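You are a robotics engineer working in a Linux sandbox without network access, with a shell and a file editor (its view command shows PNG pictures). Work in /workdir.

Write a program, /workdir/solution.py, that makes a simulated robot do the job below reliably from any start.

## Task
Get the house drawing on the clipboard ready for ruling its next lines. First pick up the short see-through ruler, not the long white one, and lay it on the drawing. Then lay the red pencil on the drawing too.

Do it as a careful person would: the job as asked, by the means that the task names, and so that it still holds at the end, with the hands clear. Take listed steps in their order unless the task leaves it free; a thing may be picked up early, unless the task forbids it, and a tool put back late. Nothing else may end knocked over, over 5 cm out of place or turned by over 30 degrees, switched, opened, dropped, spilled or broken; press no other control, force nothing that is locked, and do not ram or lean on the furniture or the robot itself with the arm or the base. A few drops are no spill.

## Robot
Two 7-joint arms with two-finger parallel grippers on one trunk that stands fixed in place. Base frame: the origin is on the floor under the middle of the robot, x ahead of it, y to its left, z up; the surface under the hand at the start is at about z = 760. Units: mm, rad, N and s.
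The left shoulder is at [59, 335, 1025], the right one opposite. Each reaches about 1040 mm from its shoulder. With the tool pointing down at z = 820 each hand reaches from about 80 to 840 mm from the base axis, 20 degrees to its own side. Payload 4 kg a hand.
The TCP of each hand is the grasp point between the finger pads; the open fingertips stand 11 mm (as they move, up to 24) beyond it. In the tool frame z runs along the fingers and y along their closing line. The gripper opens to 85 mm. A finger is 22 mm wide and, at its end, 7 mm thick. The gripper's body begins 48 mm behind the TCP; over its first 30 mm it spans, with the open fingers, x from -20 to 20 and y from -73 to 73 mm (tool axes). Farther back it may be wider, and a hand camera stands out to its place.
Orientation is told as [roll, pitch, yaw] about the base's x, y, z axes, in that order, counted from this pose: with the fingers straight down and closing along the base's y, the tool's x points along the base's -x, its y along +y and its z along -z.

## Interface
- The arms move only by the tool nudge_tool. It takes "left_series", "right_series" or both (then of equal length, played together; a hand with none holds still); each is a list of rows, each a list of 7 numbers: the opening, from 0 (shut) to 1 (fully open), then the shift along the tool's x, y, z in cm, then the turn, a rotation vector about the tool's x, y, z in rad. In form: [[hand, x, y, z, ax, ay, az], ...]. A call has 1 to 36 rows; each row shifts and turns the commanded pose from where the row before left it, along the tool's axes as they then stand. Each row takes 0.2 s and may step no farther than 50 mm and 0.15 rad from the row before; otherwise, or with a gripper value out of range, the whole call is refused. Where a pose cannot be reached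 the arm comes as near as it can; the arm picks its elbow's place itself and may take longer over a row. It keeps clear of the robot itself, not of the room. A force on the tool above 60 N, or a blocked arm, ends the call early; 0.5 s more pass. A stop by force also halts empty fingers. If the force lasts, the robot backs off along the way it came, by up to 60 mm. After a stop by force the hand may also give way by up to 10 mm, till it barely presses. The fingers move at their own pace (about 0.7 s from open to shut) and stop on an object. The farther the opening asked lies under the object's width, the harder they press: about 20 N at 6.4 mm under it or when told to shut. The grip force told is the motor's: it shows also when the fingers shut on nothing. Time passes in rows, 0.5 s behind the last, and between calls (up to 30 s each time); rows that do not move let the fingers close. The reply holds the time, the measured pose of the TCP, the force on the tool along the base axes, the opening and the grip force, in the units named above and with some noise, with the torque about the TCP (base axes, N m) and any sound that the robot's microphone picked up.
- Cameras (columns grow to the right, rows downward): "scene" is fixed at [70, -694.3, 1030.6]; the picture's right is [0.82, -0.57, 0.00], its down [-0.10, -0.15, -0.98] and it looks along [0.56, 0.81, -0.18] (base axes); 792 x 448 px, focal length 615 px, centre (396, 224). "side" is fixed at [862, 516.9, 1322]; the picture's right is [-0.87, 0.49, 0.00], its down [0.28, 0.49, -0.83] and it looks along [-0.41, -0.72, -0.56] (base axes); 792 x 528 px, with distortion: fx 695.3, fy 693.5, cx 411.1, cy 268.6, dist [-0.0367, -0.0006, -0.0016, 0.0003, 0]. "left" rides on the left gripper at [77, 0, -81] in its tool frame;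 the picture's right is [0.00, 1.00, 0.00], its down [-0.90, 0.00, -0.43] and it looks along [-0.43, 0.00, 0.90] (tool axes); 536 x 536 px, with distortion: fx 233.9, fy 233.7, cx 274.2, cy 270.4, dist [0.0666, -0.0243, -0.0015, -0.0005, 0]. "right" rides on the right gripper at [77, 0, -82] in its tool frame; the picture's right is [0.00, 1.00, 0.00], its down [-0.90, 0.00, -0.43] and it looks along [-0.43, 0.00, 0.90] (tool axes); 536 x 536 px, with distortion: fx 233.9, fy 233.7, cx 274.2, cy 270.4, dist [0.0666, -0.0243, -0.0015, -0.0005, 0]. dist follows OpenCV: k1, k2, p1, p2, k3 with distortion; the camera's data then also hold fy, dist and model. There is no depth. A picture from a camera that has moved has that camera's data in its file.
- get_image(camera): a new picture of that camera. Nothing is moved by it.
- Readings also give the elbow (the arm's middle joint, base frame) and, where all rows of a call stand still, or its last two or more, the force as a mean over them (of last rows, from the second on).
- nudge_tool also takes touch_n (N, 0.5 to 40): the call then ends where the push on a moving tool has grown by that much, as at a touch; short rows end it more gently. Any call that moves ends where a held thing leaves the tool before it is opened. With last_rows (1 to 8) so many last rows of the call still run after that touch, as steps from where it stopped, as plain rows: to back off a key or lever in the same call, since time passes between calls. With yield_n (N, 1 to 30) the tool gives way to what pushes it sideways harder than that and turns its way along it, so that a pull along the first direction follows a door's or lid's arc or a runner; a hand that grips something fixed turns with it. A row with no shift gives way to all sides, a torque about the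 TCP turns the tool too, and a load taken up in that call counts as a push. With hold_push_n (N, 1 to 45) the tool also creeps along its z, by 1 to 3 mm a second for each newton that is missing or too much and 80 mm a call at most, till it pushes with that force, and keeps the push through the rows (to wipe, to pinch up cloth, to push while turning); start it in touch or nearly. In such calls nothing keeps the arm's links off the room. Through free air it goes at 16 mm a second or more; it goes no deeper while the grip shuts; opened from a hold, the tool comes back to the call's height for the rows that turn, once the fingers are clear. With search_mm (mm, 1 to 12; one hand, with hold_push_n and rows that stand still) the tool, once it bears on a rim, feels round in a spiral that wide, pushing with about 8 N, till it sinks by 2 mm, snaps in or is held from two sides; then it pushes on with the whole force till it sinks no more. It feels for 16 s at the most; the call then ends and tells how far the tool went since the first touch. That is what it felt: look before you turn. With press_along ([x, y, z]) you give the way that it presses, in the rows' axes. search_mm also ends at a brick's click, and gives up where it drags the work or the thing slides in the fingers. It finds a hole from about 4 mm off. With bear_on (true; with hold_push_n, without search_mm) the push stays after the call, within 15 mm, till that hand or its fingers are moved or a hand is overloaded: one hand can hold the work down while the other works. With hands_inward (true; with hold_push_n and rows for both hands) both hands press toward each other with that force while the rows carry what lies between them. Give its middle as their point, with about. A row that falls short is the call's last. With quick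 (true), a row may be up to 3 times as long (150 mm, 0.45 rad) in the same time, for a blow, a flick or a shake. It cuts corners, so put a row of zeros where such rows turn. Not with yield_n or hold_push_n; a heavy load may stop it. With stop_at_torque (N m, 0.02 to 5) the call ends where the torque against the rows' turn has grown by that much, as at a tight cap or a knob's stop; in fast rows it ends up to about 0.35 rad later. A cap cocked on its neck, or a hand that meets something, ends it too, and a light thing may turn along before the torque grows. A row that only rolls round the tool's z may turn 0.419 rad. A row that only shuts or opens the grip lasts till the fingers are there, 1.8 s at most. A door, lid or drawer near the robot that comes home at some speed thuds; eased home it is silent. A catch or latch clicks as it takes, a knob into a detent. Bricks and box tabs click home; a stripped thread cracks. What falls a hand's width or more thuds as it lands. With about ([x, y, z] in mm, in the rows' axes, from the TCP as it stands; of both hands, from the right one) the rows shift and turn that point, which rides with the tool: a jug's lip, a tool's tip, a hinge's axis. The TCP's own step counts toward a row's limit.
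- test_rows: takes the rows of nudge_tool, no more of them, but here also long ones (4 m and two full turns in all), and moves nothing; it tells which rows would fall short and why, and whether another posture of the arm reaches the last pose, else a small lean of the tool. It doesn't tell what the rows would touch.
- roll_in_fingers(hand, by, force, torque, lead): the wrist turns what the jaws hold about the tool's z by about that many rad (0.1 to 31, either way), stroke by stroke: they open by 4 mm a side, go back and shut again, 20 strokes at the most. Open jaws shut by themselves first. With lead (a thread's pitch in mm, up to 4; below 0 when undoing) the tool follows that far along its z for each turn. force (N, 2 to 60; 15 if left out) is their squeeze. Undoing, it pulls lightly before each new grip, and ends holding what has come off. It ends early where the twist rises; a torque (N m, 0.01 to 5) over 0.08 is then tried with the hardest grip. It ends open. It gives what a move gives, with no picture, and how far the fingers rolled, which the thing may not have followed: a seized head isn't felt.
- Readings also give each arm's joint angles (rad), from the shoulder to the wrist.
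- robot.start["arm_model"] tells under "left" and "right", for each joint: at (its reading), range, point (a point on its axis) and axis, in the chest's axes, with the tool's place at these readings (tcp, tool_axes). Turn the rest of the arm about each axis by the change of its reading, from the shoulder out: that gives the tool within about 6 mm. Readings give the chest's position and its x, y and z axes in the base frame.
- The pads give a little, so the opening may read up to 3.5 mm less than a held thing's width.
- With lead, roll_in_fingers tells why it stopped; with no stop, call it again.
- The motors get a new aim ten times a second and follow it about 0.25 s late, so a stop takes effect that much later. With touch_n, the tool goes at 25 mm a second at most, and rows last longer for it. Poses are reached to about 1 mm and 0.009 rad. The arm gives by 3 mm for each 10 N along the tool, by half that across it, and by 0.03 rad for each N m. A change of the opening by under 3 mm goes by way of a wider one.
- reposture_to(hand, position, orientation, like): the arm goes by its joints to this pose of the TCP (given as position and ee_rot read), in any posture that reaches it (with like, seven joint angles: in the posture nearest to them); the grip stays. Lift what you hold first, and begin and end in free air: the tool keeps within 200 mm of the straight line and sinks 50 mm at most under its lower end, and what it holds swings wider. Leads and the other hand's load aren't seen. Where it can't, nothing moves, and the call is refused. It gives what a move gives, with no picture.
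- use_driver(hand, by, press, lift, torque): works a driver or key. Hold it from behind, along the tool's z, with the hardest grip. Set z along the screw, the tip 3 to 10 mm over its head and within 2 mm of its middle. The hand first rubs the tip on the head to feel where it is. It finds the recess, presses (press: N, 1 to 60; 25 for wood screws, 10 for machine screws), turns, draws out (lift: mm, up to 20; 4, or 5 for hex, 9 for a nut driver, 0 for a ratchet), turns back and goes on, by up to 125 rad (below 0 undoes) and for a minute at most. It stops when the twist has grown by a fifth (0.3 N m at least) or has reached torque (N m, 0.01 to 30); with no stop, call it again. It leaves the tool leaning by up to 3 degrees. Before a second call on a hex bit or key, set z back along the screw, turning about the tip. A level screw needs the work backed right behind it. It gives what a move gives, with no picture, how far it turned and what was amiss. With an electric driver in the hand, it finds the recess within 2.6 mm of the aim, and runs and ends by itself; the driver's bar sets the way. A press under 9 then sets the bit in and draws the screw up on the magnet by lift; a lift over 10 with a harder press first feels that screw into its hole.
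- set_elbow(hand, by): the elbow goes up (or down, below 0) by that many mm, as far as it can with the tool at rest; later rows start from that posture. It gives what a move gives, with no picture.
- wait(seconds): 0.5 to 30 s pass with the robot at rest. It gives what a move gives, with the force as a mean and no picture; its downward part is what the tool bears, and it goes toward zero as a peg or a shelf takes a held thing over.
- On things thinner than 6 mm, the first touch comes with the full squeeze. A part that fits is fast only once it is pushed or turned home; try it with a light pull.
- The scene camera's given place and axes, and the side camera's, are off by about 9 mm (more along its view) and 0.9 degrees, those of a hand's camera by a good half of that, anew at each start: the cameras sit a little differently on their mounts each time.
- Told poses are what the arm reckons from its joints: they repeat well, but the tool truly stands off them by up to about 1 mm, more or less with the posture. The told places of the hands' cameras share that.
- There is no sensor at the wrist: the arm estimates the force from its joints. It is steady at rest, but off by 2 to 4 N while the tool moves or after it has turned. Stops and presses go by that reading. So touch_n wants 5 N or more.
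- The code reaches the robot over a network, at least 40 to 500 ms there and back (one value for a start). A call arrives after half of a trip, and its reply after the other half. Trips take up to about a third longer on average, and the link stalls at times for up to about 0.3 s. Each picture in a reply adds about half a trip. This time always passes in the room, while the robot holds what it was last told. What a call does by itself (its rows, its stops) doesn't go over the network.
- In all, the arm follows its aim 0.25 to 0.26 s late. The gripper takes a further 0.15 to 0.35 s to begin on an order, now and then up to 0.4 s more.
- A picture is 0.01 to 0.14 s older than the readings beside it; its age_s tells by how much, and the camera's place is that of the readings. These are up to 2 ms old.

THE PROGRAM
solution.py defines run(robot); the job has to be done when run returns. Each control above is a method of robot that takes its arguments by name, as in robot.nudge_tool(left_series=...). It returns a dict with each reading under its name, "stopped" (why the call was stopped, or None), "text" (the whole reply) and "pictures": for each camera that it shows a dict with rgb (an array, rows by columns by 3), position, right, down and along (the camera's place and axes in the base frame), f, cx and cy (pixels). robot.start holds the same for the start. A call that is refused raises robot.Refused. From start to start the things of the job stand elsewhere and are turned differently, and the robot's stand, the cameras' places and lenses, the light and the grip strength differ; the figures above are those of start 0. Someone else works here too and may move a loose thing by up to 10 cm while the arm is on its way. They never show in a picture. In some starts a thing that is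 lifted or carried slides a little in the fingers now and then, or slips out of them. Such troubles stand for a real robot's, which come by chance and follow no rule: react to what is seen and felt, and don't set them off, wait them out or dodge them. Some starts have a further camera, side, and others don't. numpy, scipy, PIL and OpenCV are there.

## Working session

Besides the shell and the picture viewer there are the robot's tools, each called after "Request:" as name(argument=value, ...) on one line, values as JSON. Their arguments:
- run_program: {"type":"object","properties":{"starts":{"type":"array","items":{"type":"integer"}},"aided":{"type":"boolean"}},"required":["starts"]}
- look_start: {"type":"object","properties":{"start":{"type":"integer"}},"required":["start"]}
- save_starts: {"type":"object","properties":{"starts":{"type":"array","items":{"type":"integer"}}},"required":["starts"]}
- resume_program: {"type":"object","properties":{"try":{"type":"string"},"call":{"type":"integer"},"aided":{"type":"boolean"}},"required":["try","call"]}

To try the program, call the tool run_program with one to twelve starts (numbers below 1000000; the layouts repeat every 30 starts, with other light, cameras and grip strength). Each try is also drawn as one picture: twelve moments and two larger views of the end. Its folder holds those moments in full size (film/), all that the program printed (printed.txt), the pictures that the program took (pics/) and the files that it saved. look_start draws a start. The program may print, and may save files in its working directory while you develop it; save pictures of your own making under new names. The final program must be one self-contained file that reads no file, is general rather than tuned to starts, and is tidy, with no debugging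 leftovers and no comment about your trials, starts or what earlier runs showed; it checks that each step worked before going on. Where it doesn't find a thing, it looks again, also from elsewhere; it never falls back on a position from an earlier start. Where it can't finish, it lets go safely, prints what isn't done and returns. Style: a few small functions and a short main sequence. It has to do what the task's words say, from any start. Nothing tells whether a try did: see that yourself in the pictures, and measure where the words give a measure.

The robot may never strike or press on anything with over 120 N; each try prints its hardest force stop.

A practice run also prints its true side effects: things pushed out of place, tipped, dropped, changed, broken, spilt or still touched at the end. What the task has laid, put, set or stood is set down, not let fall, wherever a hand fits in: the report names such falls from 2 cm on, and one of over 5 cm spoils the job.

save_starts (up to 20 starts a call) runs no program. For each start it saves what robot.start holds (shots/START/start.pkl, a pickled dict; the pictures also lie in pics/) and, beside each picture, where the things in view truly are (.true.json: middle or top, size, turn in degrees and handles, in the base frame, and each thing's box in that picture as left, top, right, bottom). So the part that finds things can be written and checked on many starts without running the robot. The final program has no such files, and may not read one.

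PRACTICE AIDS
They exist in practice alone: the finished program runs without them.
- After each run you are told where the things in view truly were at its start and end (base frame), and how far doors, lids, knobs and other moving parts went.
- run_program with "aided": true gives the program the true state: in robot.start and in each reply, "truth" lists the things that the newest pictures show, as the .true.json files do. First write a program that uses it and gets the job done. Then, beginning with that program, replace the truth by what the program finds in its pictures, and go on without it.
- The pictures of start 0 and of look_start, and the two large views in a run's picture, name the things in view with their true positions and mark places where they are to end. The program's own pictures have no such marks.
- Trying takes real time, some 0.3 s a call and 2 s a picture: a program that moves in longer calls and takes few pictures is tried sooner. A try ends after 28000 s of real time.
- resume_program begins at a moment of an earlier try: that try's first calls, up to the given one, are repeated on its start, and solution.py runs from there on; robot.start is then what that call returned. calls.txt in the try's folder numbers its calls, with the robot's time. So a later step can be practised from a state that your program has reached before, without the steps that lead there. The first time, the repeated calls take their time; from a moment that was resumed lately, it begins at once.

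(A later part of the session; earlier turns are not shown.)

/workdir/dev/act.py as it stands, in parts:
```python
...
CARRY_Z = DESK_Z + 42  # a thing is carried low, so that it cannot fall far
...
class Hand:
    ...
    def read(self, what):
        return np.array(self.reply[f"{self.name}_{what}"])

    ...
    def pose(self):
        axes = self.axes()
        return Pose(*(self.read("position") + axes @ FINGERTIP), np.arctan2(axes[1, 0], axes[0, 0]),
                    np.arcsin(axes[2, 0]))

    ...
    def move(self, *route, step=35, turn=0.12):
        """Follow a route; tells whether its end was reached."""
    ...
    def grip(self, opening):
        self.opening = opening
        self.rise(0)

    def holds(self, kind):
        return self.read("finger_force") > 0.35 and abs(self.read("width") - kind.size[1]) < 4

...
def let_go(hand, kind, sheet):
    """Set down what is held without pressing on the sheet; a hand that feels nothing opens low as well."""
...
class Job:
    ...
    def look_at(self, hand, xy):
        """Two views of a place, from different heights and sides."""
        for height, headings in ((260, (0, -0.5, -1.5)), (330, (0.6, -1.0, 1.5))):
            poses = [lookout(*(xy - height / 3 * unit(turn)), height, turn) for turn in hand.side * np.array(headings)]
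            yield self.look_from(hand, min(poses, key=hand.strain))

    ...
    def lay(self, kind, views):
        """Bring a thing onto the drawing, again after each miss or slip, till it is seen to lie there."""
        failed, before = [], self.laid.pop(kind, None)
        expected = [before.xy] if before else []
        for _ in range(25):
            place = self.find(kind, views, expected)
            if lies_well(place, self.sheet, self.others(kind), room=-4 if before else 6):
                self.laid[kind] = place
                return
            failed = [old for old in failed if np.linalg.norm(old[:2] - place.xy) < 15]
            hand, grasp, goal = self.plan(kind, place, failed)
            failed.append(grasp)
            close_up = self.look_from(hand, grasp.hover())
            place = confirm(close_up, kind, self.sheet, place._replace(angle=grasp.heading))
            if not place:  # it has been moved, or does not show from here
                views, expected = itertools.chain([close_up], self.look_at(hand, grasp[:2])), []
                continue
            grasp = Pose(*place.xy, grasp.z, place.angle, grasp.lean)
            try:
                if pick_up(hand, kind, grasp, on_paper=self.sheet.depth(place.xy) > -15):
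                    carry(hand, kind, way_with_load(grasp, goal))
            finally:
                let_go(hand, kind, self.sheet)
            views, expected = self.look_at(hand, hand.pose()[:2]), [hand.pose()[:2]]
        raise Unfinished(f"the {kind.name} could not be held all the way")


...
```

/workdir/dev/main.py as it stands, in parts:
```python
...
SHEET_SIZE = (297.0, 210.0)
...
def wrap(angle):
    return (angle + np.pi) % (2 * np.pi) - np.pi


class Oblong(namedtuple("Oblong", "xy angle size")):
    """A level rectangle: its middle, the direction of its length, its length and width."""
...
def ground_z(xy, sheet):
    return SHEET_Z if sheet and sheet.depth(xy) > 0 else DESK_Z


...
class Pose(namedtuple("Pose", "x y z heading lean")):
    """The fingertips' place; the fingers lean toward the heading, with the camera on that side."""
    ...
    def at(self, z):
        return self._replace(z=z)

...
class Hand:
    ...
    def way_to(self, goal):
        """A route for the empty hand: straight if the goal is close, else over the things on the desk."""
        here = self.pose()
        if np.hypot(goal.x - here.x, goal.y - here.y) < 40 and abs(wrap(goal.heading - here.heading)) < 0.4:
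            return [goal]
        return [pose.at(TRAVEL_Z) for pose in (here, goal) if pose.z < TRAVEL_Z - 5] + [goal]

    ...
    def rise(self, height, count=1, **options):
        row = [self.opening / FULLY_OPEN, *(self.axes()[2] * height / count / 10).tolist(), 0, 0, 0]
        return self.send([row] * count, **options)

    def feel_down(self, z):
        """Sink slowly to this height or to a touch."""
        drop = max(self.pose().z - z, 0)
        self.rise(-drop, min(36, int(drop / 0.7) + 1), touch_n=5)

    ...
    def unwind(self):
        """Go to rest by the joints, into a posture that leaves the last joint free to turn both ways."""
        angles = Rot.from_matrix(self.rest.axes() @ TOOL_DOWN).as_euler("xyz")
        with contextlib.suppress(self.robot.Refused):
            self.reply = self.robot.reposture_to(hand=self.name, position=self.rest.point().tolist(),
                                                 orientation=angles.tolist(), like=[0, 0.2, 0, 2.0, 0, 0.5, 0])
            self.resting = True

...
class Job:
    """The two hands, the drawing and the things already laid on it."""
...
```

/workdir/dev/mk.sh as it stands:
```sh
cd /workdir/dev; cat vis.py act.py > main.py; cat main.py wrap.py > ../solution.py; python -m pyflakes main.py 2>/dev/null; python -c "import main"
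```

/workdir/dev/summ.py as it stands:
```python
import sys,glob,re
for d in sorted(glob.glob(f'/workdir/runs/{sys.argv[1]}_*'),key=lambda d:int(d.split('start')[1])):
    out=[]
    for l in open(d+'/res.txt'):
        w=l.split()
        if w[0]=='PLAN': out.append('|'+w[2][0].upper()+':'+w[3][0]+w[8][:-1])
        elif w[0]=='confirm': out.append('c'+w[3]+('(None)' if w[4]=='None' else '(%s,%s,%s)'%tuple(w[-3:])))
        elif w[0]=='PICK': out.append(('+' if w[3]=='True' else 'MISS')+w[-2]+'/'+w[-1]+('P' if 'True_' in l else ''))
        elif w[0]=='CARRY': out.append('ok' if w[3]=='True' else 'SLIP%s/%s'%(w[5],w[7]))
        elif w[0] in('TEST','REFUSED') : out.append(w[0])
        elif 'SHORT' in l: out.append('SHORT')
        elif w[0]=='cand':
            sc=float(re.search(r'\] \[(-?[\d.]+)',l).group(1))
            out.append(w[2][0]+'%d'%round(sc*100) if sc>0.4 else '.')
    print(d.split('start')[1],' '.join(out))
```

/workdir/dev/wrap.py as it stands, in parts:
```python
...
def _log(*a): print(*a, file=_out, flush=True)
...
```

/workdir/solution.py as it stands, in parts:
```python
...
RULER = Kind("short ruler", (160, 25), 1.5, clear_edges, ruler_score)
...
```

Request:
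run_program(starts=[15,25,19], aided=true)

```text
start 15: the program ran to its end; ended at 1553 s after 1190 calls; force stops 0; side effects: none; picture: runs/020_start15/film.png
truly, at the start (base frame, mm): short ruler middle [403.0, 84.0, 761.0], turned -75.0 degrees; house drawing middle [760.0, -50.0, 764.0], its own corners [[655.0, 98.0, 763.0], [655.0, -197.0, 776.0], [865.0, -198.0, 765.0], [865.0, 98.0, 763.0]], 100% lying open; two B pencil middle [546.0, -382.0, 764.0], turned -170.0 degrees; eraser middle [670.0, -490.0, 766.0], turned -20.0 degrees; wire clip middle [765.0, 88.0, 766.0], turned to 0.4 degrees (shut -1.0, open 75.0); clipboard middle [764.0, -27.0, 764.0], turned -90.0 degrees; pencil pot middle [807.0, 257.0, 810.0], turned -90.0 degrees; hard pencil middle [700.0, -550.0, 764.0], turned -8.0 degrees; instrument drawer middle [547.0, -50.0, 659.0], slid to 0.0 (shut 0.0, open 320.0); eraser drawer middle [547.0, -457.0, 659.0], slid to 0.0 (shut 0.0, open 320.0); scrap paper sheet middle [785.0, -306.0, 760.0], its own corners [[637.0, -199.0, 760.0], [635.0, -409.0, 760.0], [932.0, -412.0, 760.0], [934.0, -202.0, 760.0]], 100% lying open; soft pencil middle [695.0, -585.0, 764.0], turned 3.0 degrees; pencil drawer middle [547.0, 357.0, 659.0], slid to 0.0 (shut 0.0, open 320.0)
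truly, at the end (base frame, mm): short ruler middle [490.0, 130.0, 761.0], turned -1.0 degrees; house drawing middle [760.0, -50.0, 764.0], its own corners [[655.0, 98.0, 763.0], [655.0, -197.0, 776.0], [865.0, -198.0, 765.0], [865.0, 98.0, 763.0]], 100% lying open; two B pencil middle [546.0, -382.0, 764.0], turned -170.0 degrees; instrument drawer middle [547.0, -50.0, 659.0], slid to 0.0 (shut 0.0, open 320.0); pencil drawer middle [547.0, 357.0, 659.0], slid to 0.0 (shut 0.0, open 320.0); wire clip middle [765.0, 88.0, 766.0], turned to 0.4 degrees (shut -1.0, open 75.0); clipboard middle [764.0, -27.0, 764.0], turned -90.0 degrees; pencil pot middle [807.0, 257.0, 810.0], turned -90.0 degrees; lamp head middle [700.0, 564.0, 1061.0], turned to 0.0 degrees (shut -25.0, open 20.0); lamp switch middle [668.0, 557.0, 793.0], turned to 10.0 degrees (shut -10.0, open 10.0); drawing lamp middle [700.0, 585.0, 922.0], turned -90.0 degrees
truly, parts that move: wire clip turns from -1 (shut) to 75 (open) degrees: 0.4 at the start, 0.4 to 0.4 on the way, 0.4 at the end; instrument drawer slides from 0 (shut) to 320 (open) mm: 0 at the start, 0 to 0 on the way, 0 at the end; eraser drawer slides from 0 (shut) to 320 (open) mm: 0 at the start, 0 to 0 on the way, 0 at the end; pencil drawer slides from 0 (shut) to 320 (open) mm: 0 at the start, 0 to 0 on the way, 0 at the end; lamp head turns from -25 (shut) to 20 (open) degrees: 0 at the start, 0 to 0 on the way, 0 at the end; lamp switch turns from -10 (shut) to 10 (open) degrees: 10 at the start, 10 to 10 on the way, 10 at the end

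start 25: the program ran to its end; ended at 1490 s after 1177 calls; force stops 0; side effects: none; picture: runs/020_start25/film.png
truly, at the start (base frame, mm): short ruler middle [449.0, 134.0, 761.0], turned -159.0 degrees; house drawing middle [760.0, 0.0, 764.0], its own corners [[655.0, 148.0, 763.0], [655.0, -147.0, 776.0], [865.0, -149.0, 765.0], [865.0, 148.0, 763.0]], 100% lying open; two B pencil middle [506.0, -291.0, 764.0], turned 12.0 degrees; wire clip middle [765.0, 138.0, 766.0], turned to 0.4 degrees (shut -1.0, open 75.0); pencil pot middle [807.0, 307.0, 810.0], turned -90.0 degrees; eraser middle [670.0, -440.0, 766.0], turned -20.0 degrees; clipboard middle [764.0, 23.0, 764.0], turned -90.0 degrees; hard pencil middle [700.0, -500.0, 764.0], turned -8.0 degrees; scrap paper sheet middle [785.0, -256.0, 760.0], its own corners [[637.0, -149.0, 760.0], [635.0, -359.0, 760.0], [932.0, -362.0, 760.0], [934.0, -152.0, 760.0]], 100% lying open; soft pencil middle [695.0, -535.0, 764.0], turned 3.0 degrees
truly, at the end (base frame, mm): short ruler middle [489.0, 130.0, 761.0], turned -180.0 degrees; house drawing middle [760.0, 0.0, 764.0], its own corners [[655.0, 148.0, 763.0], [655.0, -147.0, 776.0], [865.0, -149.0, 765.0], [865.0, 148.0, 763.0]], 100% lying open; two B pencil middle [506.0, -291.0, 764.0], turned 12.0 degrees; wire clip middle [765.0, 138.0, 766.0], turned to 0.4 degrees (shut -1.0, open 75.0); clipboard middle [764.0, 23.0, 764.0], turned -90.0 degrees; pencil pot middle [807.0, 307.0, 810.0], turned -90.0 degrees; lamp head middle [700.0, 614.0, 1061.0], turned to 0.0 degrees (shut -25.0, open 20.0); lamp switch middle [668.0, 607.0, 793.0], turned to 10.0 degrees (shut -10.0, open 10.0)
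truly, parts that move: wire clip turns from -1 (shut) to 75 (open) degrees: 0.4 at the start, 0.4 to 0.4 on the way, 0.4 at the end; lamp head turns from -25 (shut) to 20 (open) degrees: 0 at the start, 0 to 0 on the way, 0 at the end; lamp switch turns from -10 (shut) to 10 (open) degrees: 10 at the start, 10 to 10 on the way, 10 at the end

start 19: the program ran to its end; ended at 1663 s after 1166 calls; force stops 0; side effects: none; picture: runs/020_start19/film.png
truly, at the start (base frame, mm): short ruler middle [372.0, 90.0, 761.0], turned -89.0 degrees; house drawing middle [760.0, 0.0, 764.0], its own corners [[655.0, 148.0, 763.0], [655.0, -147.0, 776.0], [865.0, -149.0, 765.0], [865.0, 148.0, 763.0]], 100% lying open; two B pencil middle [400.0, -274.0, 764.0], turned 89.0 degrees; wire clip middle [765.0, 138.0, 766.0], turned to 0.4 degrees (shut -1.0, open 75.0); instrument drawer middle [547.0, 0.0, 659.0], slid to 0.0 (shut 0.0, open 320.0); clipboard middle [764.0, 23.0, 764.0], turned -90.0 degrees; pencil pot middle [807.0, 307.0, 810.0], turned -90.0 degrees; pencil drawer middle [547.0, 407.0, 659.0], slid to 0.0 (shut 0.0, open 320.0); eraser middle [670.0, -440.0, 766.0], turned -20.0 degrees; hard pencil middle [700.0, -500.0, 764.0], turned -8.0 degrees; soft pencil middle [695.0, -535.0, 764.0], turned 3.0 degrees; scrap paper sheet middle [785.0, -256.0, 760.0], its own corners [[637.0, -149.0, 760.0], [635.0, -359.0, 760.0], [932.0, -362.0, 760.0], [934.0, -152.0, 760.0]], 100% lying open
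truly, at the end (base frame, mm): short ruler middle [488.0, 152.0, 761.0], turned 9.0 degrees; house drawing middle [760.0, 0.0, 764.0], its own corners [[655.0, 148.0, 763.0], [655.0, -147.0, 776.0], [865.0, -149.0, 765.0], [865.0, 148.0, 763.0]], 100% lying open; two B pencil middle [400.0, -274.0, 764.0], turned 89.0 degrees; instrument drawer middle [547.0, 0.0, 659.0], slid to 0.0 (shut 0.0, open 320.0); wire clip middle [765.0, 138.0, 766.0], turned to 0.4 degrees (shut -1.0, open 75.0); clipboard middle [764.0, 23.0, 764.0], turned -90.0 degrees; pencil drawer middle [547.0, 407.0, 659.0], slid to 0.0 (shut 0.0, open 320.0); pencil pot middle [807.0, 307.0, 810.0], turned -90.0 degrees; lamp head middle [700.0, 614.0, 1061.0], turned to 0.0 degrees (shut -25.0, open 20.0); lamp switch middle [668.0, 607.0, 793.0], turned to 10.0 degrees (shut -10.0, open 10.0)
truly, parts that move: wire clip turns from -1 (shut) to 75 (open) degrees: 0.4 at the start, 0.4 to 0.4 on the way, 0.4 at the end; instrument drawer slides from 0 (shut) to 320 (open) mm: 0 at the start, 0 to 0 on the way, 0 at the end; pencil drawer slides from 0 (shut) to 320 (open) mm: 0 at the start, 0 to 0 on the way, 0 at the end; lamp head turns from -25 (shut) to 20 (open) degrees: 0 at the start, 0 to 0 on the way, 0 at the end; lamp switch turns from -10 (shut) to 10 (open) degrees: 10 at the start, 10 to 10 on the way, 10 at the end
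```

View /workdir/dev/m1.png

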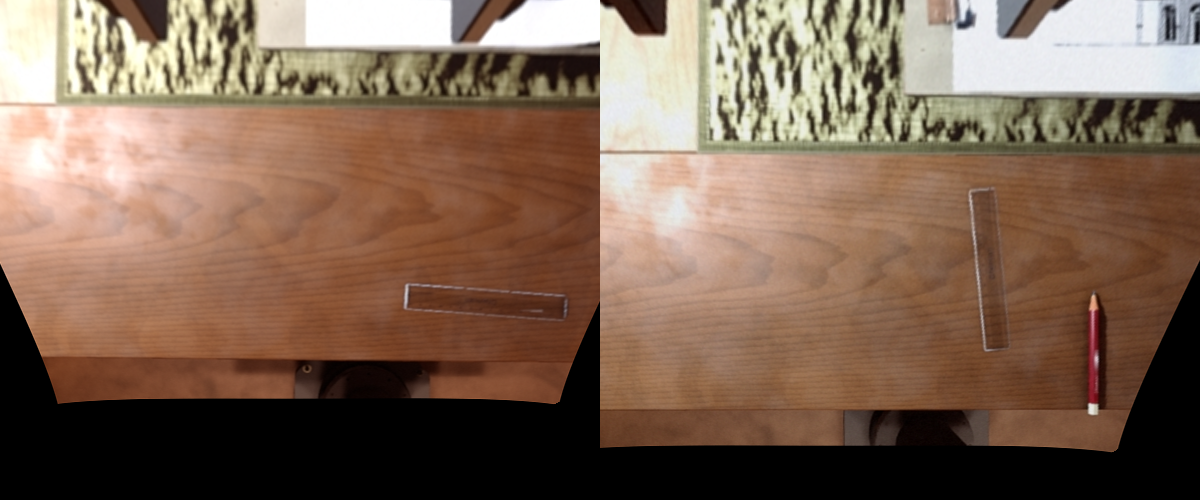

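```bash
cd /workdir/dev; cat > st3.py <<'E'
import glob,numpy as np,sys
np.set_printoptions(suppress=True,linewidth=160)
R=[]
for f in glob.glob(f'../runs/{sys.argv[1]}_*/res.txt'):
    n=int(f.split('start')[1].split('/')[0])
    R+=[[n,*map(float,l.split())] for l in open(f) if l[0]!='u']
R=np.array(R); print(len(R)); st=R[:,9].astype(int)
for c,name in enumerate(['start','side','w','lean']):
    print(name,*['%g:%s F%.1f'%(v,np.bincount(st[R[:,c]==v],minlength=4),np.median(R[(R[:,c]==v)&(st==3),10])) for v in np.unique(R[:,c])])
for w in np.unique(R[:,2]):
  for l in np.unique(R[:,3]):
    m=(R[:,2]==w)&(R[:,3]==l)
    print(w,l,np.bincount(st[m],minlength=4),'along',sorted(R[m&(st<2),12].astype(int).tolist()),'across',sorted(np.abs(R[m&(st<2),13]).astype(int).tolist())[-3:])
print('held along',np.percentile(R[st>=2,12],[0,5,50,95,100]))
print(R[(st==2)|(st==1)|(np.abs(R[:,12])>20)])
E
python st3.py 020
```

```text
300
start 15:[ 2  7  1 90] F2.1 19:[ 8 13  3 76] F2.1 25:[ 6  9  1 84] F2.3
side 0:[ 10  16   0 124] F2.4 1:[  6  13   5 126] F2.1
w 22.1:[ 14  20   2 126] F2.8 23:[  2   9   3 124] F1.6
lean 0.28:[ 6 11  1 72] F2.1 0.48:[ 5  5  2 91] F2.1 0.6:[ 5 13  2 87] F2.4
22.1 0.28 [ 6  8  1 35] along [0, 0, 0, 0, 0, 0, 0, 0, 0, 0, 0, 0, 1, 64] across [4, 9, 71]
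22.1 0.48 [ 5  5  1 48] along [-1, 0, 0, 0, 0, 0, 0, 0, 0, 1] across [5, 5, 8]
22.1 0.6 [ 3  7  0 43] along [-1, 0, 0, 0, 0, 0, 0, 0, 0, 0] across [5, 6, 9]
23.0 0.28 [ 0  3  0 37] along [-1, 0, 0] across [1, 1, 1]
23.0 0.48 [ 0  0  1 43] along [] across []
23.0 0.6 [ 2  6  2 44] along [-1, -1, 0, 0, 0, 0, 1, 29] across [4, 7, 96]
held along [-2. -1.  0.  1.  2.]
[[ 15.     0.    23.     0.28 760.2   22.1   20.    23.2    0.     1.     0.     0.     0.     1.  ]
 [ 15.     0.    23.     0.6  760.    24.3    1.8   23.2    0.1    1.     0.1    0.    -1.    -7.  ]
 [ 15.     0.    23.     0.6  760.2   23.2   17.1   23.2    0.     1.     0.     0.     0.    -2.  ]
 [ 15.     0.    22.1    0.48 760.    23.2    8.1   22.4    0.1    1.     0.1    0.     0.    -4.  ]
 [ 15.     1.    23.     0.6  760.3   23.2    0.4   22.7    0.1    1.     0.1   29.    29.    96.  ]
 [ 15.     1.    22.1    0.48 760.5   24.     2.8   21.6    0.     1.     0.     0.     0.     5.  ]
 [ 15.     1.    23.     0.48 760.6   24.     0.8   24.     1.     2.     0.     0.    -1.    -2.  ]
 [ 15.     1.    22.1    0.28 760.7   22.4    7.7   22.1    0.1    1.     0.1    0.     0.     4.  ]
 [ 25.     0.    22.1    0.28 760.6   22.1    0.1   22.1    0.     0.     0.    64.    64.   -71.  ]
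 [ 25.     0.    23.     0.6  760.5   24.     0.7   23.7    0.     1.     0.     0.    -1.     1.  ]
 [ 25.     0.    22.1    0.28 760.4   21.6   15.1   22.4    0.     1.     0.     0.     0.    -4.  ]
 [ 25.     0.    23.     0.6  760.5   22.4   21.2   23.2    0.1    1.     0.1    0.     0.    -1.  ]
 [ 25.     0.    22.1    0.6  760.3   22.4   11.4   22.1    0.     1.     0.     0.     0.     2.  ]
 [ 25.     0.    22.1    0.6  760.5   23.7    3.7   22.1    0.     1.     0.     0.     0.     9.  ]
 [ 25.     1.    22.1    0.28 759.5   22.7   12.5   22.4    0.     1.     0.     0.     0.     0.  ]
 [ 25.     1.    22.1    0.48 759.5   22.7   11.8   22.4    0.1    1.     0.1    0.     0.     3.  ]
 [ 25.     1.    22.1    0.28 759.6   23.2    3.5   23.2    2.8    2.     0.     0.     0.    -1.  ]
 [ 25.     1.    22.1    0.6  759.5   22.1   13.9   22.4    0.     1.     0.     0.    -1.     5.  ]
 [ 25.     1.    22.1    0.6  759.5   24.     3.6   22.1    0.1    1.     0.1    0.     0.     6.  ]
 [ 19.     0.    23.     0.28 760.1   24.     0.5   23.6    0.1    1.     0.1    0.    -1.    -1.  ]
 [ 19.     0.    22.1    0.28 760.4   23.2    4.    22.8    0.1    1.     0.1    0.     0.     0.  ]
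 [ 19.     0.    22.1    0.6  760.4   23.2    3.9   21.6    0.     1.     0.     1.     0.     5.  ]
 [ 19.     0.    23.     0.6  760.2   23.6    8.1   23.2    0.     1.     0.     0.     0.     4.  ]
 [ 19.     0.    22.1    0.6  760.2   22.4    0.7   22.4    0.     1.     0.     0.     0.    -4.  ]
 [ 19.     0.    22.1    0.28 760.4   22.8    6.8   22.     0.     1.     0.     1.     1.     0.  ]
 [ 19.     0.    22.1    0.48 760.    22.8    6.3   22.4    0.2    1.     0.2    0.     0.     5.  ]
 [ 19.     1.    22.1    0.28 760.4   23.2    7.1   22.     0.     1.     0.     0.     0.     0.  ]
 [ 19.     1.    23.     0.28 760.3   24.     1.3   24.     0.     1.     0.     0.     0.    -1.  ]
 [ 19.     1.    22.1    0.48 760.5   22.4    1.4   22.4    1.2    2.     0.     0.     0.     3.  ]
 [ 19.     1.    22.1    0.6  760.4   22.8    7.1   23.6    0.     1.     0.     0.     0.    -3.  ]
 [ 19.     1.    22.1    0.28 760.2   22.8    6.9   22.8    0.2    1.     0.2    0.     0.     1.  ]
 [ 19.     1.    23.     0.6  760.5   24.     1.2   24.     1.     2.     0.     0.     0.     0.  ]
 [ 19.     1.    22.1    0.28 760.4   24.     2.1   12.4    0.     1.     0.    -1.     0.     9.  ]
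 [ 19.     1.    22.1    0.48 760.4   23.6    4.6   22.4    0.     1.     0.     0.    -1.     8.  ]
 [ 19.     1.    23.     0.6  760.4   24.     1.3   24.     1.2    2.     0.     1.     1.     1.  ]]
```

```bash
cd /workdir/dev
python - <<'E'
a=open('act.py').read()
def rep(s,old,new):
    assert s.count(old)==1,(s.count(old),old)
    return s.replace(old,new)
a=rep(a,'''            finally:
                let_go(hand, kind, self.sheet)
            views, expected = self.look_at(hand, hand.pose()[:2]), [hand.pose()[:2]]
''','''                expected = [hand.pose()[:2]] if hand.holds(kind) else [place.xy]
            finally:
                let_go(hand, kind, self.sheet)
            views = self.look_at(hand, hand.pose()[:2])
''')
open('act.py','w').write(a)
E
cat > drop.py <<'E'
_carry2 = carry
_rng = None
_left = {}
def carry(hand, kind, route):
    global _rng
    if _rng is None: _rng = np.random.default_rng(int(abs(hand.robot.start['left_position'][0]) * 10))
    todo = _left.setdefault(kind, list(_rng.permutation(np.linspace(30, 240, 8 if kind is RULER else 5)) + _rng.uniform(-12, 12)))
    if not todo: return _carry2(hand, kind, route)
    s = todo.pop(0); goal = route[-1]
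    hand.move(route[0], goal._replace(x=goal.x - s, z=CARRY_Z), goal._replace(x=goal.x - s, z=goal.z + (CARRY_Z - goal.z) * min(1, s / 200)), step=12); w = hand.opening
    hand.grip(kind.size[1] + 6); hand.grip(w)
    if kind is RULER: hand.move(goal, step=12)
    _log('CARRY', kind.name, False, 'went forced of %.0f' % s)
E
sh mk.sh; cat drop.py >> ../solution.py; sed -i 's/for _ in range(25):/for _ in range(45):/' ../solution.py
```

```text
(no output)
```

Request:
run_program(starts=[14,3,30,35,38], aided=true)

```text
start 14: the program ran to its end; ended at 683 s after 388 calls; force stops 0; side effects: ruler tipped; picture: runs/021_start14/film.png
truly, at the start (base frame, mm): short ruler middle [615.0, 342.0, 761.0], turned -100.0 degrees; house drawing middle [760.0, 0.0, 764.0], its own corners [[655.0, 148.0, 763.0], [655.0, -147.0, 776.0], [865.0, -149.0, 765.0], [865.0, 148.0, 763.0]], 100% lying open; two B pencil middle [565.0, 85.0, 764.0], turned -90.0 degrees; lamp head middle [700.0, 614.0, 1061.0], turned to 0.0 degrees (shut -25.0, open 20.0); lamp switch middle [668.0, 607.0, 793.0], turned to 10.0 degrees (shut -10.0, open 10.0); clipboard middle [764.0, 23.0, 764.0], turned -90.0 degrees; drawing lamp middle [700.0, 635.0, 922.0], turned -90.0 degrees; scrap paper sheet middle [785.0, -256.0, 760.0], its own corners [[637.0, -149.0, 760.0], [635.0, -359.0, 760.0], [932.0, -362.0, 760.0], [934.0, -152.0, 760.0]], 100% lying open; pencil pot middle [807.0, 307.0, 810.0], turned -90.0 degrees; wire clip middle [765.0, 138.0, 766.0], turned to 0.4 degrees (shut -1.0, open 75.0); eraser middle [670.0, -440.0, 766.0], turned -20.0 degrees
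truly, at the end (base frame, mm): short ruler middle [761.0, 23.0, 764.0], turned -180.0 degrees; house drawing middle [761.0, 1.0, 764.0], its own corners [[655.0, 149.0, 763.0], [657.0, -147.0, 775.0], [866.0, -147.0, 765.0], [865.0, 150.0, 763.0]], 100% lying open; two B pencil middle [734.0, -25.0, 767.0], turned -180.0 degrees; eraser middle [670.0, -440.0, 766.0], turned -20.0 degrees; hard pencil middle [700.0, -500.0, 764.0], turned -8.0 degrees; lamp head middle [700.0, 614.0, 1061.0], turned to 0.0 degrees (shut -25.0, open 20.0); soft pencil middle [695.0, -535.0, 764.0], turned 3.0 degrees; lamp switch middle [668.0, 607.0, 793.0], turned to 10.0 degrees (shut -10.0, open 10.0); pencil pot middle [807.0, 307.0, 810.0], turned -90.0 degrees; scrap paper sheet middle [785.0, -256.0, 760.0], its own corners [[637.0, -149.0, 760.0], [635.0, -359.0, 760.0], [932.0, -362.0, 760.0], [934.0, -152.0, 760.0]], 100% lying open
truly, parts that move: lamp head turns from -25 (shut) to 20 (open) degrees: 0 at the start, 0 to 0 on the way, 0 at the end; lamp switch turns from -10 (shut) to 10 (open) degrees: 10 at the start, 10 to 10 on the way, 10 at the end; wire clip turns from -1 (shut) to 75 (open) degrees: 0.4 at the start, 0.4 to 0.4 on the way, 0.4 at the end; ink pad lid turns from 0 (shut) to 172 (open) degrees: 172 at the start, 172 to 172 on the way, 172 at the end

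start 3: the program ran to its end; ended at 689 s after 433 calls; force stops 0; side effects: ruler tipped; picture: runs/021_start3/film.png
truly, at the start (base frame, mm): short ruler middle [530.0, 39.0, 761.0], turned -45.0 degrees; house drawing middle [760.0, 0.0, 764.0], its own corners [[655.0, 148.0, 763.0], [655.0, -147.0, 776.0], [865.0, -149.0, 765.0], [865.0, 148.0, 763.0]], 100% lying open; two B pencil middle [508.0, -284.0, 764.0], turned -67.0 degrees; eraser middle [670.0, -440.0, 766.0], turned -20.0 degrees; wire clip middle [765.0, 138.0, 766.0], turned to 0.4 degrees (shut -1.0, open 75.0); hard pencil middle [700.0, -500.0, 764.0], turned -8.0 degrees; clipboard middle [764.0, 23.0, 764.0], turned -90.0 degrees; pencil pot middle [807.0, 307.0, 810.0], turned -90.0 degrees; soft pencil middle [695.0, -535.0, 764.0], turned 3.0 degrees; instrument drawer middle [547.0, 0.0, 659.0], slid to 0.0 (shut 0.0, open 320.0); scrap paper sheet middle [785.0, -256.0, 760.0], its own corners [[637.0, -149.0, 760.0], [635.0, -359.0, 760.0], [932.0, -362.0, 760.0], [934.0, -152.0, 760.0]], 100% lying open; pencil drawer middle [547.0, 407.0, 659.0], slid to 0.0 (shut 0.0, open 320.0)
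truly, at the end (base frame, mm): short ruler middle [760.0, 23.0, 764.0], turned 2.0 degrees; house drawing middle [767.0, 3.0, 764.0], its own corners [[656.0, 147.0, 763.0], [669.0, -148.0, 776.0], [879.0, -140.0, 765.0], [865.0, 156.0, 763.0]], 100% lying open; two B pencil middle [755.0, -28.0, 767.0], turned 4.0 degrees; eraser middle [670.0, -440.0, 766.0], turned -20.0 degrees; pencil drawer middle [547.0, 407.0, 659.0], slid to 0.0 (shut 0.0, open 320.0); hard pencil middle [700.0, -500.0, 764.0], turned -8.0 degrees; lamp head middle [700.0, 614.0, 1061.0], turned to 0.0 degrees (shut -25.0, open 20.0); soft pencil middle [695.0, -535.0, 764.0], turned 3.0 degrees; lamp switch middle [668.0, 607.0, 793.0], turned to 10.0 degrees (shut -10.0, open 10.0); pencil pot middle [807.0, 307.0, 810.0], turned -90.0 degrees; scrap paper sheet middle [785.0, -256.0, 760.0], its own corners [[637.0, -149.0, 760.0], [635.0, -359.0, 760.0], [932.0, -362.0, 760.0], [934.0, -152.0, 760.0]], 100% lying open
truly, parts that move: wire clip turns from -1 (shut) to 75 (open) degrees: 0.4 at the start, 0.4 to 0.5 on the way, 0.4 at the end; instrument drawer slides from 0 (shut) to 320 (open) mm: 0 at the start, 0 to 0 on the way, 0 at the end; pencil drawer slides from 0 (shut) to 320 (open) mm: 0 at the start, 0 to 0 on the way, 0 at the end; lamp head turns from -25 (shut) to 20 (open) degrees: 0 at the start, 0 to 0 on the way, 0 at the end; lamp switch turns from -10 (shut) to 10 (open) degrees: 10 at the start, 10 to 10 on the way, 10 at the end; ink pad lid turns from 0 (shut) to 172 (open) degrees: 172 at the start, 172 to 172 on the way, 172 at the end

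start 30: the program ran to its end; ended at 749 s after 417 calls; force stops 0; side effects: none; picture: runs/021_start30/film.png
truly, at the start (base frame, mm): short ruler middle [400.0, 17.0, 761.0], turned -94.0 degrees; house drawing middle [760.0, 50.0, 764.0], its own corners [[655.0, 198.0, 763.0], [655.0, -97.0, 776.0], [865.0, -99.0, 765.0], [865.0, 198.0, 763.0]], 100% lying open; two B pencil middle [532.0, -217.0, 764.0], turned -178.0 degrees; eraser middle [670.0, -390.0, 766.0], turned -20.0 degrees; hard pencil middle [700.0, -450.0, 764.0], turned -8.0 degrees; soft pencil middle [695.0, -485.0, 764.0], turned 3.0 degrees; scrap paper sheet middle [785.0, -206.0, 760.0], its own corners [[637.0, -99.0, 760.0], [635.0, -309.0, 760.0], [932.0, -312.0, 760.0], [934.0, -102.0, 760.0]], 100% lying open; wire clip middle [765.0, 188.0, 766.0], turned to 0.4 degrees (shut -1.0, open 75.0); clipboard middle [764.0, 73.0, 764.0], turned -90.0 degrees
truly, at the end (base frame, mm): short ruler middle [760.0, 71.0, 764.0], turned 0.0 degrees; house drawing middle [764.0, 52.0, 764.0], its own corners [[654.0, 197.0, 763.0], [664.0, -98.0, 776.0], [874.0, -93.0, 765.0], [864.0, 204.0, 763.0]], 100% lying open; two B pencil middle [727.0, 24.0, 767.0], turned -178.0 degrees; eraser middle [670.0, -390.0, 766.0], turned -20.0 degrees; hard pencil middle [700.0, -450.0, 764.0], turned -8.0 degrees; soft pencil middle [695.0, -485.0, 764.0], turned 3.0 degrees; wire clip middle [765.0, 187.0, 766.0], turned to 0.4 degrees (shut -1.0, open 75.0); pencil pot middle [807.0, 357.0, 810.0], turned -90.0 degrees
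truly, parts that move: wire clip turns from -1 (shut) to 75 (open) degrees: 0.4 at the start, 0.4 to 0.4 on the way, 0.4 at the end

start 35: the program ran to its end; ended at 563 s after 347 calls; force stops 0; side effects: none; picture: runs/021_start35/film.png
truly, at the start (base frame, mm): short ruler middle [425.0, 13.0, 761.0], turned 122.0 degrees; house drawing middle [760.0, 0.0, 764.0], its own corners [[655.0, 148.0, 763.0], [655.0, -147.0, 776.0], [865.0, -149.0, 765.0], [865.0, 148.0, 763.0]], 100% lying open; two B pencil middle [458.0, -177.0, 764.0], turned 61.0 degrees; eraser middle [670.0, -440.0, 766.0], turned -20.0 degrees; hard pencil middle [700.0, -500.0, 764.0], turned -8.0 degrees; eraser drawer middle [547.0, -407.0, 659.0], slid to 0.0 (shut 0.0, open 320.0); soft pencil middle [695.0, -535.0, 764.0], turned 3.0 degrees; scrap paper sheet middle [785.0, -256.0, 760.0], its own corners [[637.0, -149.0, 760.0], [635.0, -359.0, 760.0], [932.0, -362.0, 760.0], [934.0, -152.0, 760.0]], 100% lying open; instrument drawer middle [547.0, 0.0, 659.0], slid to 0.0 (shut 0.0, open 320.0); wire clip middle [765.0, 138.0, 766.0], turned to 0.4 degrees (shut -1.0, open 75.0); colour pencil middle [890.0, -435.0, 764.0], turned 1.0 degrees; colour pencil middle [900.0, -400.0, 764.0], turned -2.0 degrees
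truly, at the end (base frame, mm): short ruler middle [761.0, 24.0, 764.0], turned -179.0 degrees; house drawing middle [761.0, -1.0, 764.0], its own corners [[654.0, 146.0, 763.0], [659.0, -149.0, 775.0], [869.0, -148.0, 765.0], [864.0, 149.0, 763.0]], 100% lying open; two B pencil middle [746.0, -29.0, 767.0], turned 0.0 degrees; eraser middle [670.0, -440.0, 766.0], turned -20.0 degrees; eraser drawer middle [547.0, -407.0, 659.0], slid to 0.0 (shut 0.0, open 320.0); hard pencil middle [700.0, -500.0, 764.0], turned -8.0 degrees; lamp head middle [700.0, 614.0, 1061.0], turned to 0.0 degrees (shut -25.0, open 20.0); soft pencil middle [695.0, -535.0, 764.0], turned 3.0 degrees; lamp switch middle [668.0, 607.0, 793.0], turned to 10.0 degrees (shut -10.0, open 10.0); pencil pot middle [807.0, 307.0, 810.0], turned -90.0 degrees; scrap paper sheet middle [785.0, -259.0, 760.0], its own corners [[637.0, -154.0, 760.0], [637.0, -364.0, 760.0], [934.0, -364.0, 760.0], [934.0, -154.0, 760.0]], 100% lying open
truly, parts that move: eraser drawer slides from 0 (shut) to 320 (open) mm: 0 at the start, 0 to 0 on the way, 0 at the end; instrument drawer slides from 0 (shut) to 320 (open) mm: 0 at the start, 0 to 0 on the way, 0 at the end; wire clip turns from -1 (shut) to 75 (open) degrees: 0.4 at the start, 0.4 to 0.4 on the way, 0.4 at the end; lamp head turns from -25 (shut) to 20 (open) degrees: 0 at the start, 0 to 0 on the way, 0 at the end; lamp switch turns from -10 (shut) to 10 (open) degrees: 10 at the start, 10 to 10 on the way, 10 at the end

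start 38: the program ran to its end; ended at 591 s after 376 calls; force stops 0; side effects: ruler tipped; picture: runs/021_start38/film.png
truly, at the start (base frame, mm): short ruler middle [483.0, 318.0, 761.0], turned -91.0 degrees; house drawing middle [810.0, 0.0, 764.0], its own corners [[705.0, 148.0, 763.0], [705.0, -147.0, 776.0], [915.0, -149.0, 765.0], [915.0, 148.0, 763.0]], 100% lying open; two B pencil middle [486.0, -350.0, 764.0], turned -144.0 degrees; wire clip middle [815.0, 138.0, 766.0], turned to 0.4 degrees (shut -1.0, open 75.0); instrument drawer middle [597.0, 0.0, 659.0], slid to 0.0 (shut 0.0, open 320.0); clipboard middle [814.0, 23.0, 764.0], turned -90.0 degrees; pencil pot middle [857.0, 307.0, 810.0], turned -90.0 degrees; pencil drawer middle [597.0, 407.0, 659.0], slid to 0.0 (shut 0.0, open 320.0)
truly, at the end (base frame, mm): short ruler middle [811.0, 21.0, 764.0], turned 165.0 degrees; house drawing middle [815.0, 2.0, 764.0], its own corners [[706.0, 147.0, 763.0], [715.0, -148.0, 776.0], [925.0, -143.0, 765.0], [915.0, 154.0, 763.0]], 100% lying open; two B pencil middle [796.0, -47.0, 767.0], turned -178.0 degrees; eraser drawer middle [597.0, -407.0, 659.0], slid to 0.0 (shut 0.0, open 320.0); pencil drawer middle [597.0, 407.0, 659.0], slid to 0.0 (shut 0.0, open 320.0); eraser middle [720.0, -440.0, 766.0], turned -20.0 degrees; hard pencil middle [750.0, -500.0, 764.0], turned -8.0 degrees; lamp head middle [750.0, 614.0, 1061.0], turned to 0.0 degrees (shut -25.0, open 20.0)
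truly, parts that move: wire clip turns from -1 (shut) to 75 (open) degrees: 0.4 at the start, 0.4 to 0.4 on the way, 0.4 at the end; instrument drawer slides from 0 (shut) to 320 (open) mm: 0 at the start, 0 to 0 on the way, 0 at the end; pencil drawer slides from 0 (shut) to 320 (open) mm: 0 at the start, 0 to 0 on the way, 0 at the end; lamp head turns from -25 (shut) to 20 (open) degrees: 0 at the start, 0 to 0 on the way, 0 at the end; eraser drawer slides from 0 (shut) to 320 (open) mm: 0 at the start, 0 to 0 on the way, 0 at the end; lamp switch turns from -10 (shut) to 10 (open) degrees: 10 at the start, 10 to 10 on the way, 10 at the end; ink pad lid turns from 0 (shut) to 172 (open) degrees: 172 at the start, 172 to 172 on the way, 172 at the end
```

```bash
cd /workdir/dev; python summ.py 021; cat ../runs/021*/printed.txt
```

```text
3 d96 r73 |R:l0.48 c0.99(-0.8,-0.6,0.5) +23.9/2.0 SLIPforced/78 r71 |R:l0.48 c0.96(0.1,-0.7,-0.5) MISS23.2/0.1P r93 |R:l0.6 c0.96(-0.0,-0.7,-0.2) +24.8/4.2P SLIPforced/198 . r66 |R:l0.48 c0.95(-0.8,-0.5,-0.2) +23.9/1.1 SLIPforced/108 r55 r80 |R:l0.48 c0.6(0.0,-1.7,-1.2) +23.6/3.7P SLIPforced/138 . |R:l0.48 c0.78(-0.3,-1.1,-0.2) +25.2/3.5 SLIPforced/228 . r54 r88 |R:l0.48 c0.95(-0.6,-0.8,0.0) +23.9/2.1 SLIPforced/48 r87 |R:l0.48 c0.97(0.5,-1.6,-0.5) MISS21.6/0.0P r41 |R:l0.6 c0.6(0.3,-6.3,-0.5) MISS23.2/0.0P r93 |R:l0.38 c0.96(0.1,-1.0,-0.3) +22.9/0.8P SLIPforced/18 r80 |R:l0.48 c0.87(-1.2,-1.5,-0.3) MISS23.2/0.0P r85 |R:l0.6 c0.95(-0.3,-1.6,-0.0) +23.9/1.7P SLIPforced/168 r92 |R:l0.48 c0.96(-0.4,-2.5,-0.8) MISS22.3/0.0P r91 |R:l0.6 c0.97(-0.2,-0.5,-0.0) MISS22.3/0.0P r93 |R:l0.38 c0.93(0.1,-0.6,-0.5) MISS22.9/0.1P r91 |R:l0.48 c0.96(-0.2,-1.1,-0.3) MISS22.3/0.0P r53 |R:l0.6 c0.5(-0.7,-0.4,-0.5) MISS22.9/0.0P r90 |R:l0.48 c0.81(0.0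,-0.6,-0.5) MISS22.3/0.1P r63 |R:l0.48 c0.77(0.9,-4.5,0.5) +24.8/2.4P ok r86 d89 r46 . . . . p88 |P:r0.48 c0.96(-3.5,-0.6,-1.0) +7.9/26.3 SLIPforced/229 p94 |P:r0.48 c0.94(-4.2,1.2,-0.8) +7.9/27.3 SLIPforced/19 p91 d88 r84 d89 p91
14 d96 r78 |R:l0.48 c0.92(-0.5,-0.2,-0.0) MISS22.8/0.1 r83 |R:l0.48 c0.98(-0.2,0.3,0.5) +23.9/1.2 SLIPforced/233 . r48 r87 |R:l0.48 c0.96(-0.0,-0.2,-0.3) +23.9/2.7 SLIPforced/53 r86 |R:l0.48 c0.97(-0.0,0.3,-0.3) MISS22.8/0.1P r94 |R:l0.6 c0.97(-0.7,-0.7,-0.5) MISS22.0/0.0P r41 |R:l0.48 c0.41(0.0,-0.5,-0.7) MISS24.8/0.0P r42 |R:l0.38 c0.59(0.2,2.4,-0.8) +24.8/4.2P SLIPforced/83 . |R:l0.48 c0.48(-0.6,4.2,2.0) +25.6/3.8P SLIPforced/113 . r70 |R:l0.48 c0.51(-1.5,-1.2,-0.0) +24.8/4.3P SLIPforced/173 . r88 |R:l0.48 c0.77(-1.3,-1.6,-0.0) +24.8/4.4 SLIPforced/23 . r76 |R:l0.48 c0.49(-1.1,-1.5,-0.5) +25.2/3.8 SLIPforced/203 . r75 |R:l0.48 c0.99(-0.3,-0.9,0.3) +24.4/3.3 SLIPforced/143 . r81 |R:l0.48 c0.65(-0.8,-0.8,-0.8) +25.2/4.3 ok r52 d92 r46 p92 |P:r0.48 c0.96(-2.3,0.8,-0.0) +8.0/28.5 SLIPforced/130 p93 |P:r0.48 c0.93(-2.2,-0.1,0.3) +8.0/28.0 SLIPforced/182 p90 |P:r0.48 c0.91(-2.4,0.1,0.2) +8.0/27.8 SLIPforced/77 p91 |P:r0.48 c0.92(-1.9,-0.8,-0.3) +8.0/26.9 SLIPforced/25 p89 d92 r45 d92 p92
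30 d93 . . r98 |R:l0.48 c0.94(-0.2,-0.5,0.2) +23.9/2.1 SLIPforced/99 r63 |R:l0.48 c0.97(-0.4,-0.9,0.0) MISS22.9/0.1P r53 |R:l0.6 c0.54(1.3,-6.0,1.0) MISS22.1/0.0P r95 |R:l0.38 c0.89(0.4,-1.3,-0.2) MISS21.2/0.1P r76 |R:l0.48 c0.72(1.0,-0.8,-0.5) MISS22.9/0.0P r82 |R:l0.6 c0.75(1.5,-1.3,-0.7) +23.9/2.0P SLIPforced/249 . r44 r88 |R:l0.48 c0.13(None) r52 r98 |R:l0.48 c0.99(0.5,0.1,-0.2) +23.9/1.6 SLIPforced/189 . r65 |R:l0.48 c0.84(0.6,-0.2,-0.2) +25.2/6.5 SLIPforced/159 . r88 |R:l0.48 c0.95(0.6,0.4,-0.2) +25.2/7.9 SLIPforced/129 r49 |R:l0.48 c0.86(0.8,-0.9,-0.8) +25.2/8.1 SLIPforced/39 r95 |R:l0.48 c0.97(0.2,-0.6,-0.5) MISS23.1/0.1P r95 |R:l0.6 c0.96(-0.3,-0.7,-0.2) MISS22.1/0.1P r94 |R:l0.38 c0.74(0.2,-1.7,-0.7) MISS22.1/0.1P r95 |R:l0.48 c0.94(0.6,-0.5,-0.2) MISS22.9/0.0P r68 |R:l0.6 c0.55(0.9,-4.5,1.0) +24.8/5.7P SLIPforced/69 r57 |R:l0.48 c0.66(0.1,-4.1,0.2) +23.9/2.2P SLIPforced/219 . r46 r90 |R:l0.48 c0.97(-0.1,0.2,0.3) +23.9/2.1 ok r98 d89 r98 . . p56 |P:r0.48 c0.94(-3.2,-0.6,0.5) +8.0/42.0 SLIPforced/246 p93 |P:l0.48 c0.93(-3.5,-0.4,0.2) +8.0/41.8 SLIPforced/36 p93 d89 r70 d89 p93
35 d95 . . r81 |R:l0.48 c0.97(-0.3,-0.1,-0.3) +23.9/2.0 SLIPforced/57 r78 |R:l0.48 c0.95(-0.3,0.8,-0.7) MISS22.9/0.1P r90 |R:l0.6 c0.64(-1.5,0.5,-1.3) MISS25.2/0.2P r93 |R:l0.48 c0.94(-1.2,1.5,0.3) MISS22.9/0.0P r93 |R:l0.38 c0.95(0.4,1.3,-0.3) MISS22.9/0.1P r94 |R:l0.6 c0.95(-1.3,1.6,-0.0) MISS22.9/0.0P r93 |R:l0.38 c0.89(-0.5,1.2,-0.5) +23.1/0.7P SLIPforced/237 . r46 r86 |R:l0.48 c0.95(0.0,0.3,-0.0) +23.9/1.5 SLIPforced/87 r67 |R:l0.48 c0.97(-0.6,1.3,-0.7) MISS22.9/0.1P r91 |R:l0.6 c0.96(-1.0,1.3,-0.5) +24.4/3.0P SLIPforced/147 . r86 |R:l0.48 c0.88(-0.1,1.6,-0.0) +25.2/5.8 SLIPforced/117 r51 |R:l0.48 c0.72(-0.6,1.7,-0.5) +25.2/7.3P SLIPforced/177 . r73 |R:l0.48 c0.93(-0.3,0.2,-0.0) +25.2/5.4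 SLIPforced/27 r86 |R:l0.48 c0.86(-0.3,1.8,-0.5) +23.9/2.7P SLIPforced/207 . r56 |R:l0.48 c0.95(-0.6,1.0,0.7) +23.9/1.1 ok r97 d90 r94 . . p89 |P:r0.48 c0.95(-3.1,-0.3,0.2) +8.1/25.6 SLIPforced/19 p91 d90 r89 d91 p94
38 d90 . r97 |R:l0.6 c0.99(0.1,1.1,-0.2) +24.0/0.7 SLIPforced/188 . r63 |R:l0.6 c0.84(-0.9,1.3,-0.0) +25.3/4.2 SLIPforced/128 . r56 |R:l0.48 c0.79(-0.8,1.4,-0.0) +25.3/4.4 SLIPforced/98 . |R:l0.6 c0.72(-2.1,-0.2,0.0) +25.3/5.7 SLIPforced/38 r95 |R:l0.6 c0.96(-0.7,0.0,-0.2) MISS22.7/0.0P r91 |R:l0.48 c0.86(-0.8,0.9,-0.7) MISS21.8/0.0P r95 |R:l0.6 c0.94(-1.5,0.7,0.3) MISS22.7/0.1P . |R:l0.48 c0.73(-2.1,4.4,0.0) +25.0/2.4P SLIPforced/218 . r62 |R:l0.6 c0.5(-1.5,0.5,0.3) +25.0/2.8P SLIPforced/68 . |R:l0.6 c0.6(-1.7,3.7,-1.3) +25.3/3.0P SLIPforced/158 . r82 |R:l0.6 c0.58(-1.7,1.1,0.5) +25.3/3.7 SLIPforced/248 . r81 |R:l0.48 c0.54(-2.4,0.3,0.3) +25.3/4.4 SLIP61/151 r48 r57 |R:l0.6 c0.54(-1.7,4.3,-2.0) MISS22.7/0.0P r52 |R:l0.48 c0.57(-2.3,2.9,-1.5) +24.3/2.7P SLIP98/99 r79 |R:l0.6 c0.58(-1.9,4.9,0.2) +25.0/3.4P SLIP37/52 r64 |R:l0.6 c0.67(-1.6,3.6,-0.3) +25.0/3.4P ok . r42 r43 d90 . r41 . . . . p92 |P:r0.48 c0.94(-2.0,-0.2,0.5) +8.0/19.7 SLIPforced/22 p89 d90 r41 d89 p91
```

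```bash
cd /workdir/dev; python - <<'E'
import glob,re,numpy as np
for d in sorted(glob.glob('../runs/01[2-9]_*')+glob.glob('../runs/021_*')):
    last=0; ev=[]
    for l in open(d+'/res.txt'):
        m=re.search(r'pic \(\[([^\]]*)\], (-?[\d.]+), (\d+)\) \(',l)
        if m:
            t=int(m.group(3))
            if (t>90)!=(last>90): print(d[8:],m.group(1),t,'after',ev[-9:])
            last=t; ev=[]
        elif l.startswith(('PICK','CARRY')): ev.append(' '.join(l.split()[:4:3]))
        elif ' Fz ' in l:
            w=l.split(' w ')[1].split()
            if float(w[0])<28: ev.append(w[0]+'/'+w[1]+'@'+l.split(']')[0].split()[-1])
for f in sorted(glob.glob('../runs/01[56]_*/res.txt')+glob.glob('../runs/020_*/res.txt')):
    c=4 if '020' in f else 6
    print(f[8:20],''.join('#' if float(l.split()[c])>24.6 else '.' for l in open(f) if l[0]!='u'))
E
```

```text
021_start14 705.0, 16.0, 764.0 178 after ['23.2/0.1@764.6', '22.0/0.0@764.5', '22.0/0.0@776.1', 'PICK False']
021_start3 709.0, -11.0, 764.0 180 after ['23.2/0.2@764.5', '22.3/0.0@764.3', '22.3/0.1@775.3', 'PICK False']
021_start30 659.0, 69.0, 764.0 179 after ['22.9/0.1@764.2', '22.9/0.5@764.2', '22.9/0.1@775.9', 'PICK False']
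021_start30 656.0, 64.0, 764.0 1 after ['23.1/0.2@763.9', '22.5/0.8@763.9', '22.1/0.0@775.3', 'PICK False']
021_start30 704.0, 67.0, 764.0 180 after ['22.5/0.0@763.9', '22.9/0.3@763.9', '22.9/0.0@775.1', 'PICK False']
021_start30 542.0, 88.0, 761.0 0 after ['23.9/2.0@764.0', '23.9/2.2@774.6', 'PICK True', '23.9/2.5@803.5', '23.9/2.3@801.5', '23.9/2.0@801.4', '22.9/0.1@801.5', '22.9/0.1@777.4', 'CARRY False']
021_start38 769.0, 15.0, 764.0 180 after ['22.4/2.8@765.6', '22.7/0.1@776.7', 'PICK False']
015_start19/ .............................#.....#..##..............................
015_start3/r ..#....................#................#......................#......
015_start4/r .......#....#..###.........#..#............#..........................
015_start6/r ..........................#................................#..........
015_start8/r ...............#.................................#.#..#.#......#......
016_start19/ ..........................#...............#.......................................................................................
016_start4/r ............................................#.................................................................#...................
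016_start8/r ..............................................................#......................................#............................
020_start15/ ......#.............................................................................................
020_start19/ ....................................................................................................
020_start25/ ....................................................................................................
```

```bash
cd /workdir/dev; cat > exp4.py <<'E'


def run(robot):
    out = open('res.txt', 'w')
    rng = np.random.default_rng(int(abs(robot.start['left_position'][0]) * 10))
    job = Job(robot)
    for h in job.hands: h.unwind()
    T = {t['name']: t for t in robot.start['truth']}
    def now(r):
        T.update({t['name']: t for t in r['truth']})
        t = T['short ruler']; a = np.radians(t['yaw'])
        if np.cos(a) < 0: a += np.pi
        return np.array(t['centre'][:2]), wrap(a)
    c = np.array(T['house drawing']['centre'][:2]); sheet = Oblong(c, np.pi / 2, SHEET_SIZE)
    hand = job.hands[0]
    for i in range(70):
        home = c + (-rng.uniform(20, 60), rng.uniform(10, 35))
        lean = rng.choice([0.2, 0.48, 0.7]); w = rng.choice([23.0, 22.1]); up = rng.choice([-1.2, -0.5, 0, 0.4])
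        xy, a = now(robot.get_image(camera=hand.name)); g = Pose(*(xy + rng.normal(0, 0.5, 2)), ground_z(xy, sheet), a, lean)
        t0 = T['short ruler']['tilt']
        hand.opening = 33
        if not hand.move(*hand.way_to(g.at(778)), g.at(767)):
            print('unreached', file=out, flush=True); continue
        hand.feel_down(754); z0 = hand.pose().z; hand.rise(up); hand.grip(w)
        st = 0; w1, f1 = hand.read('width'), hand.read('finger_force')
        st += bool(hand.holds(RULER)); hand.rise(12); d2 = now(hand.reply)[0] - xy
        if hand.holds(RULER):
            st = 2; hand.move(Pose(*home, 775, 0.0, lean), step=12, turn=0.1)
            if hand.holds(RULER): st = 3
        f3 = hand.read('finger_force')
        hand.move(hand.pose().at(767)); hand.grip(33); hand.rise(25, 2); now(hand.reply)
        print(up, w, lean, round(z0, 1), w1, f1, st, f3, t0, T['short ruler']['tilt'], round(np.linalg.norm(d2)), T['house drawing']['top_z'], file=out, flush=True)
E
cat main.py exp4.py > ../solution.py; cat > st4.py <<'E'
import glob,numpy as np,sys
np.set_printoptions(suppress=True,linewidth=160)
R=[]
for f in glob.glob(f'../runs/{sys.argv[1]}_*/res.txt'):
    n=int(f.split('start')[1].split('/')[0])
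    R+=[[n,*map(float,l.split())] for l in open(f) if l[0]!='u']
R=np.array(R); print(len(R),'upside down',(R[:,9]>90).sum())
R=R[(R[:,9]<90)&(R[:,4]>762.5)]; st=R[:,7].astype(int); fl=R[:,10]>45
for c,name in enumerate(['start','up','w','lean']):
    print(name,*['%g:%s flips %d'%(v,np.bincount(st[R[:,c]==v],minlength=4),fl[R[:,c]==v].sum()) for v in np.unique(R[:,c])],sep=' | ')
print(R[fl])
E
```

```text
(no output)
```

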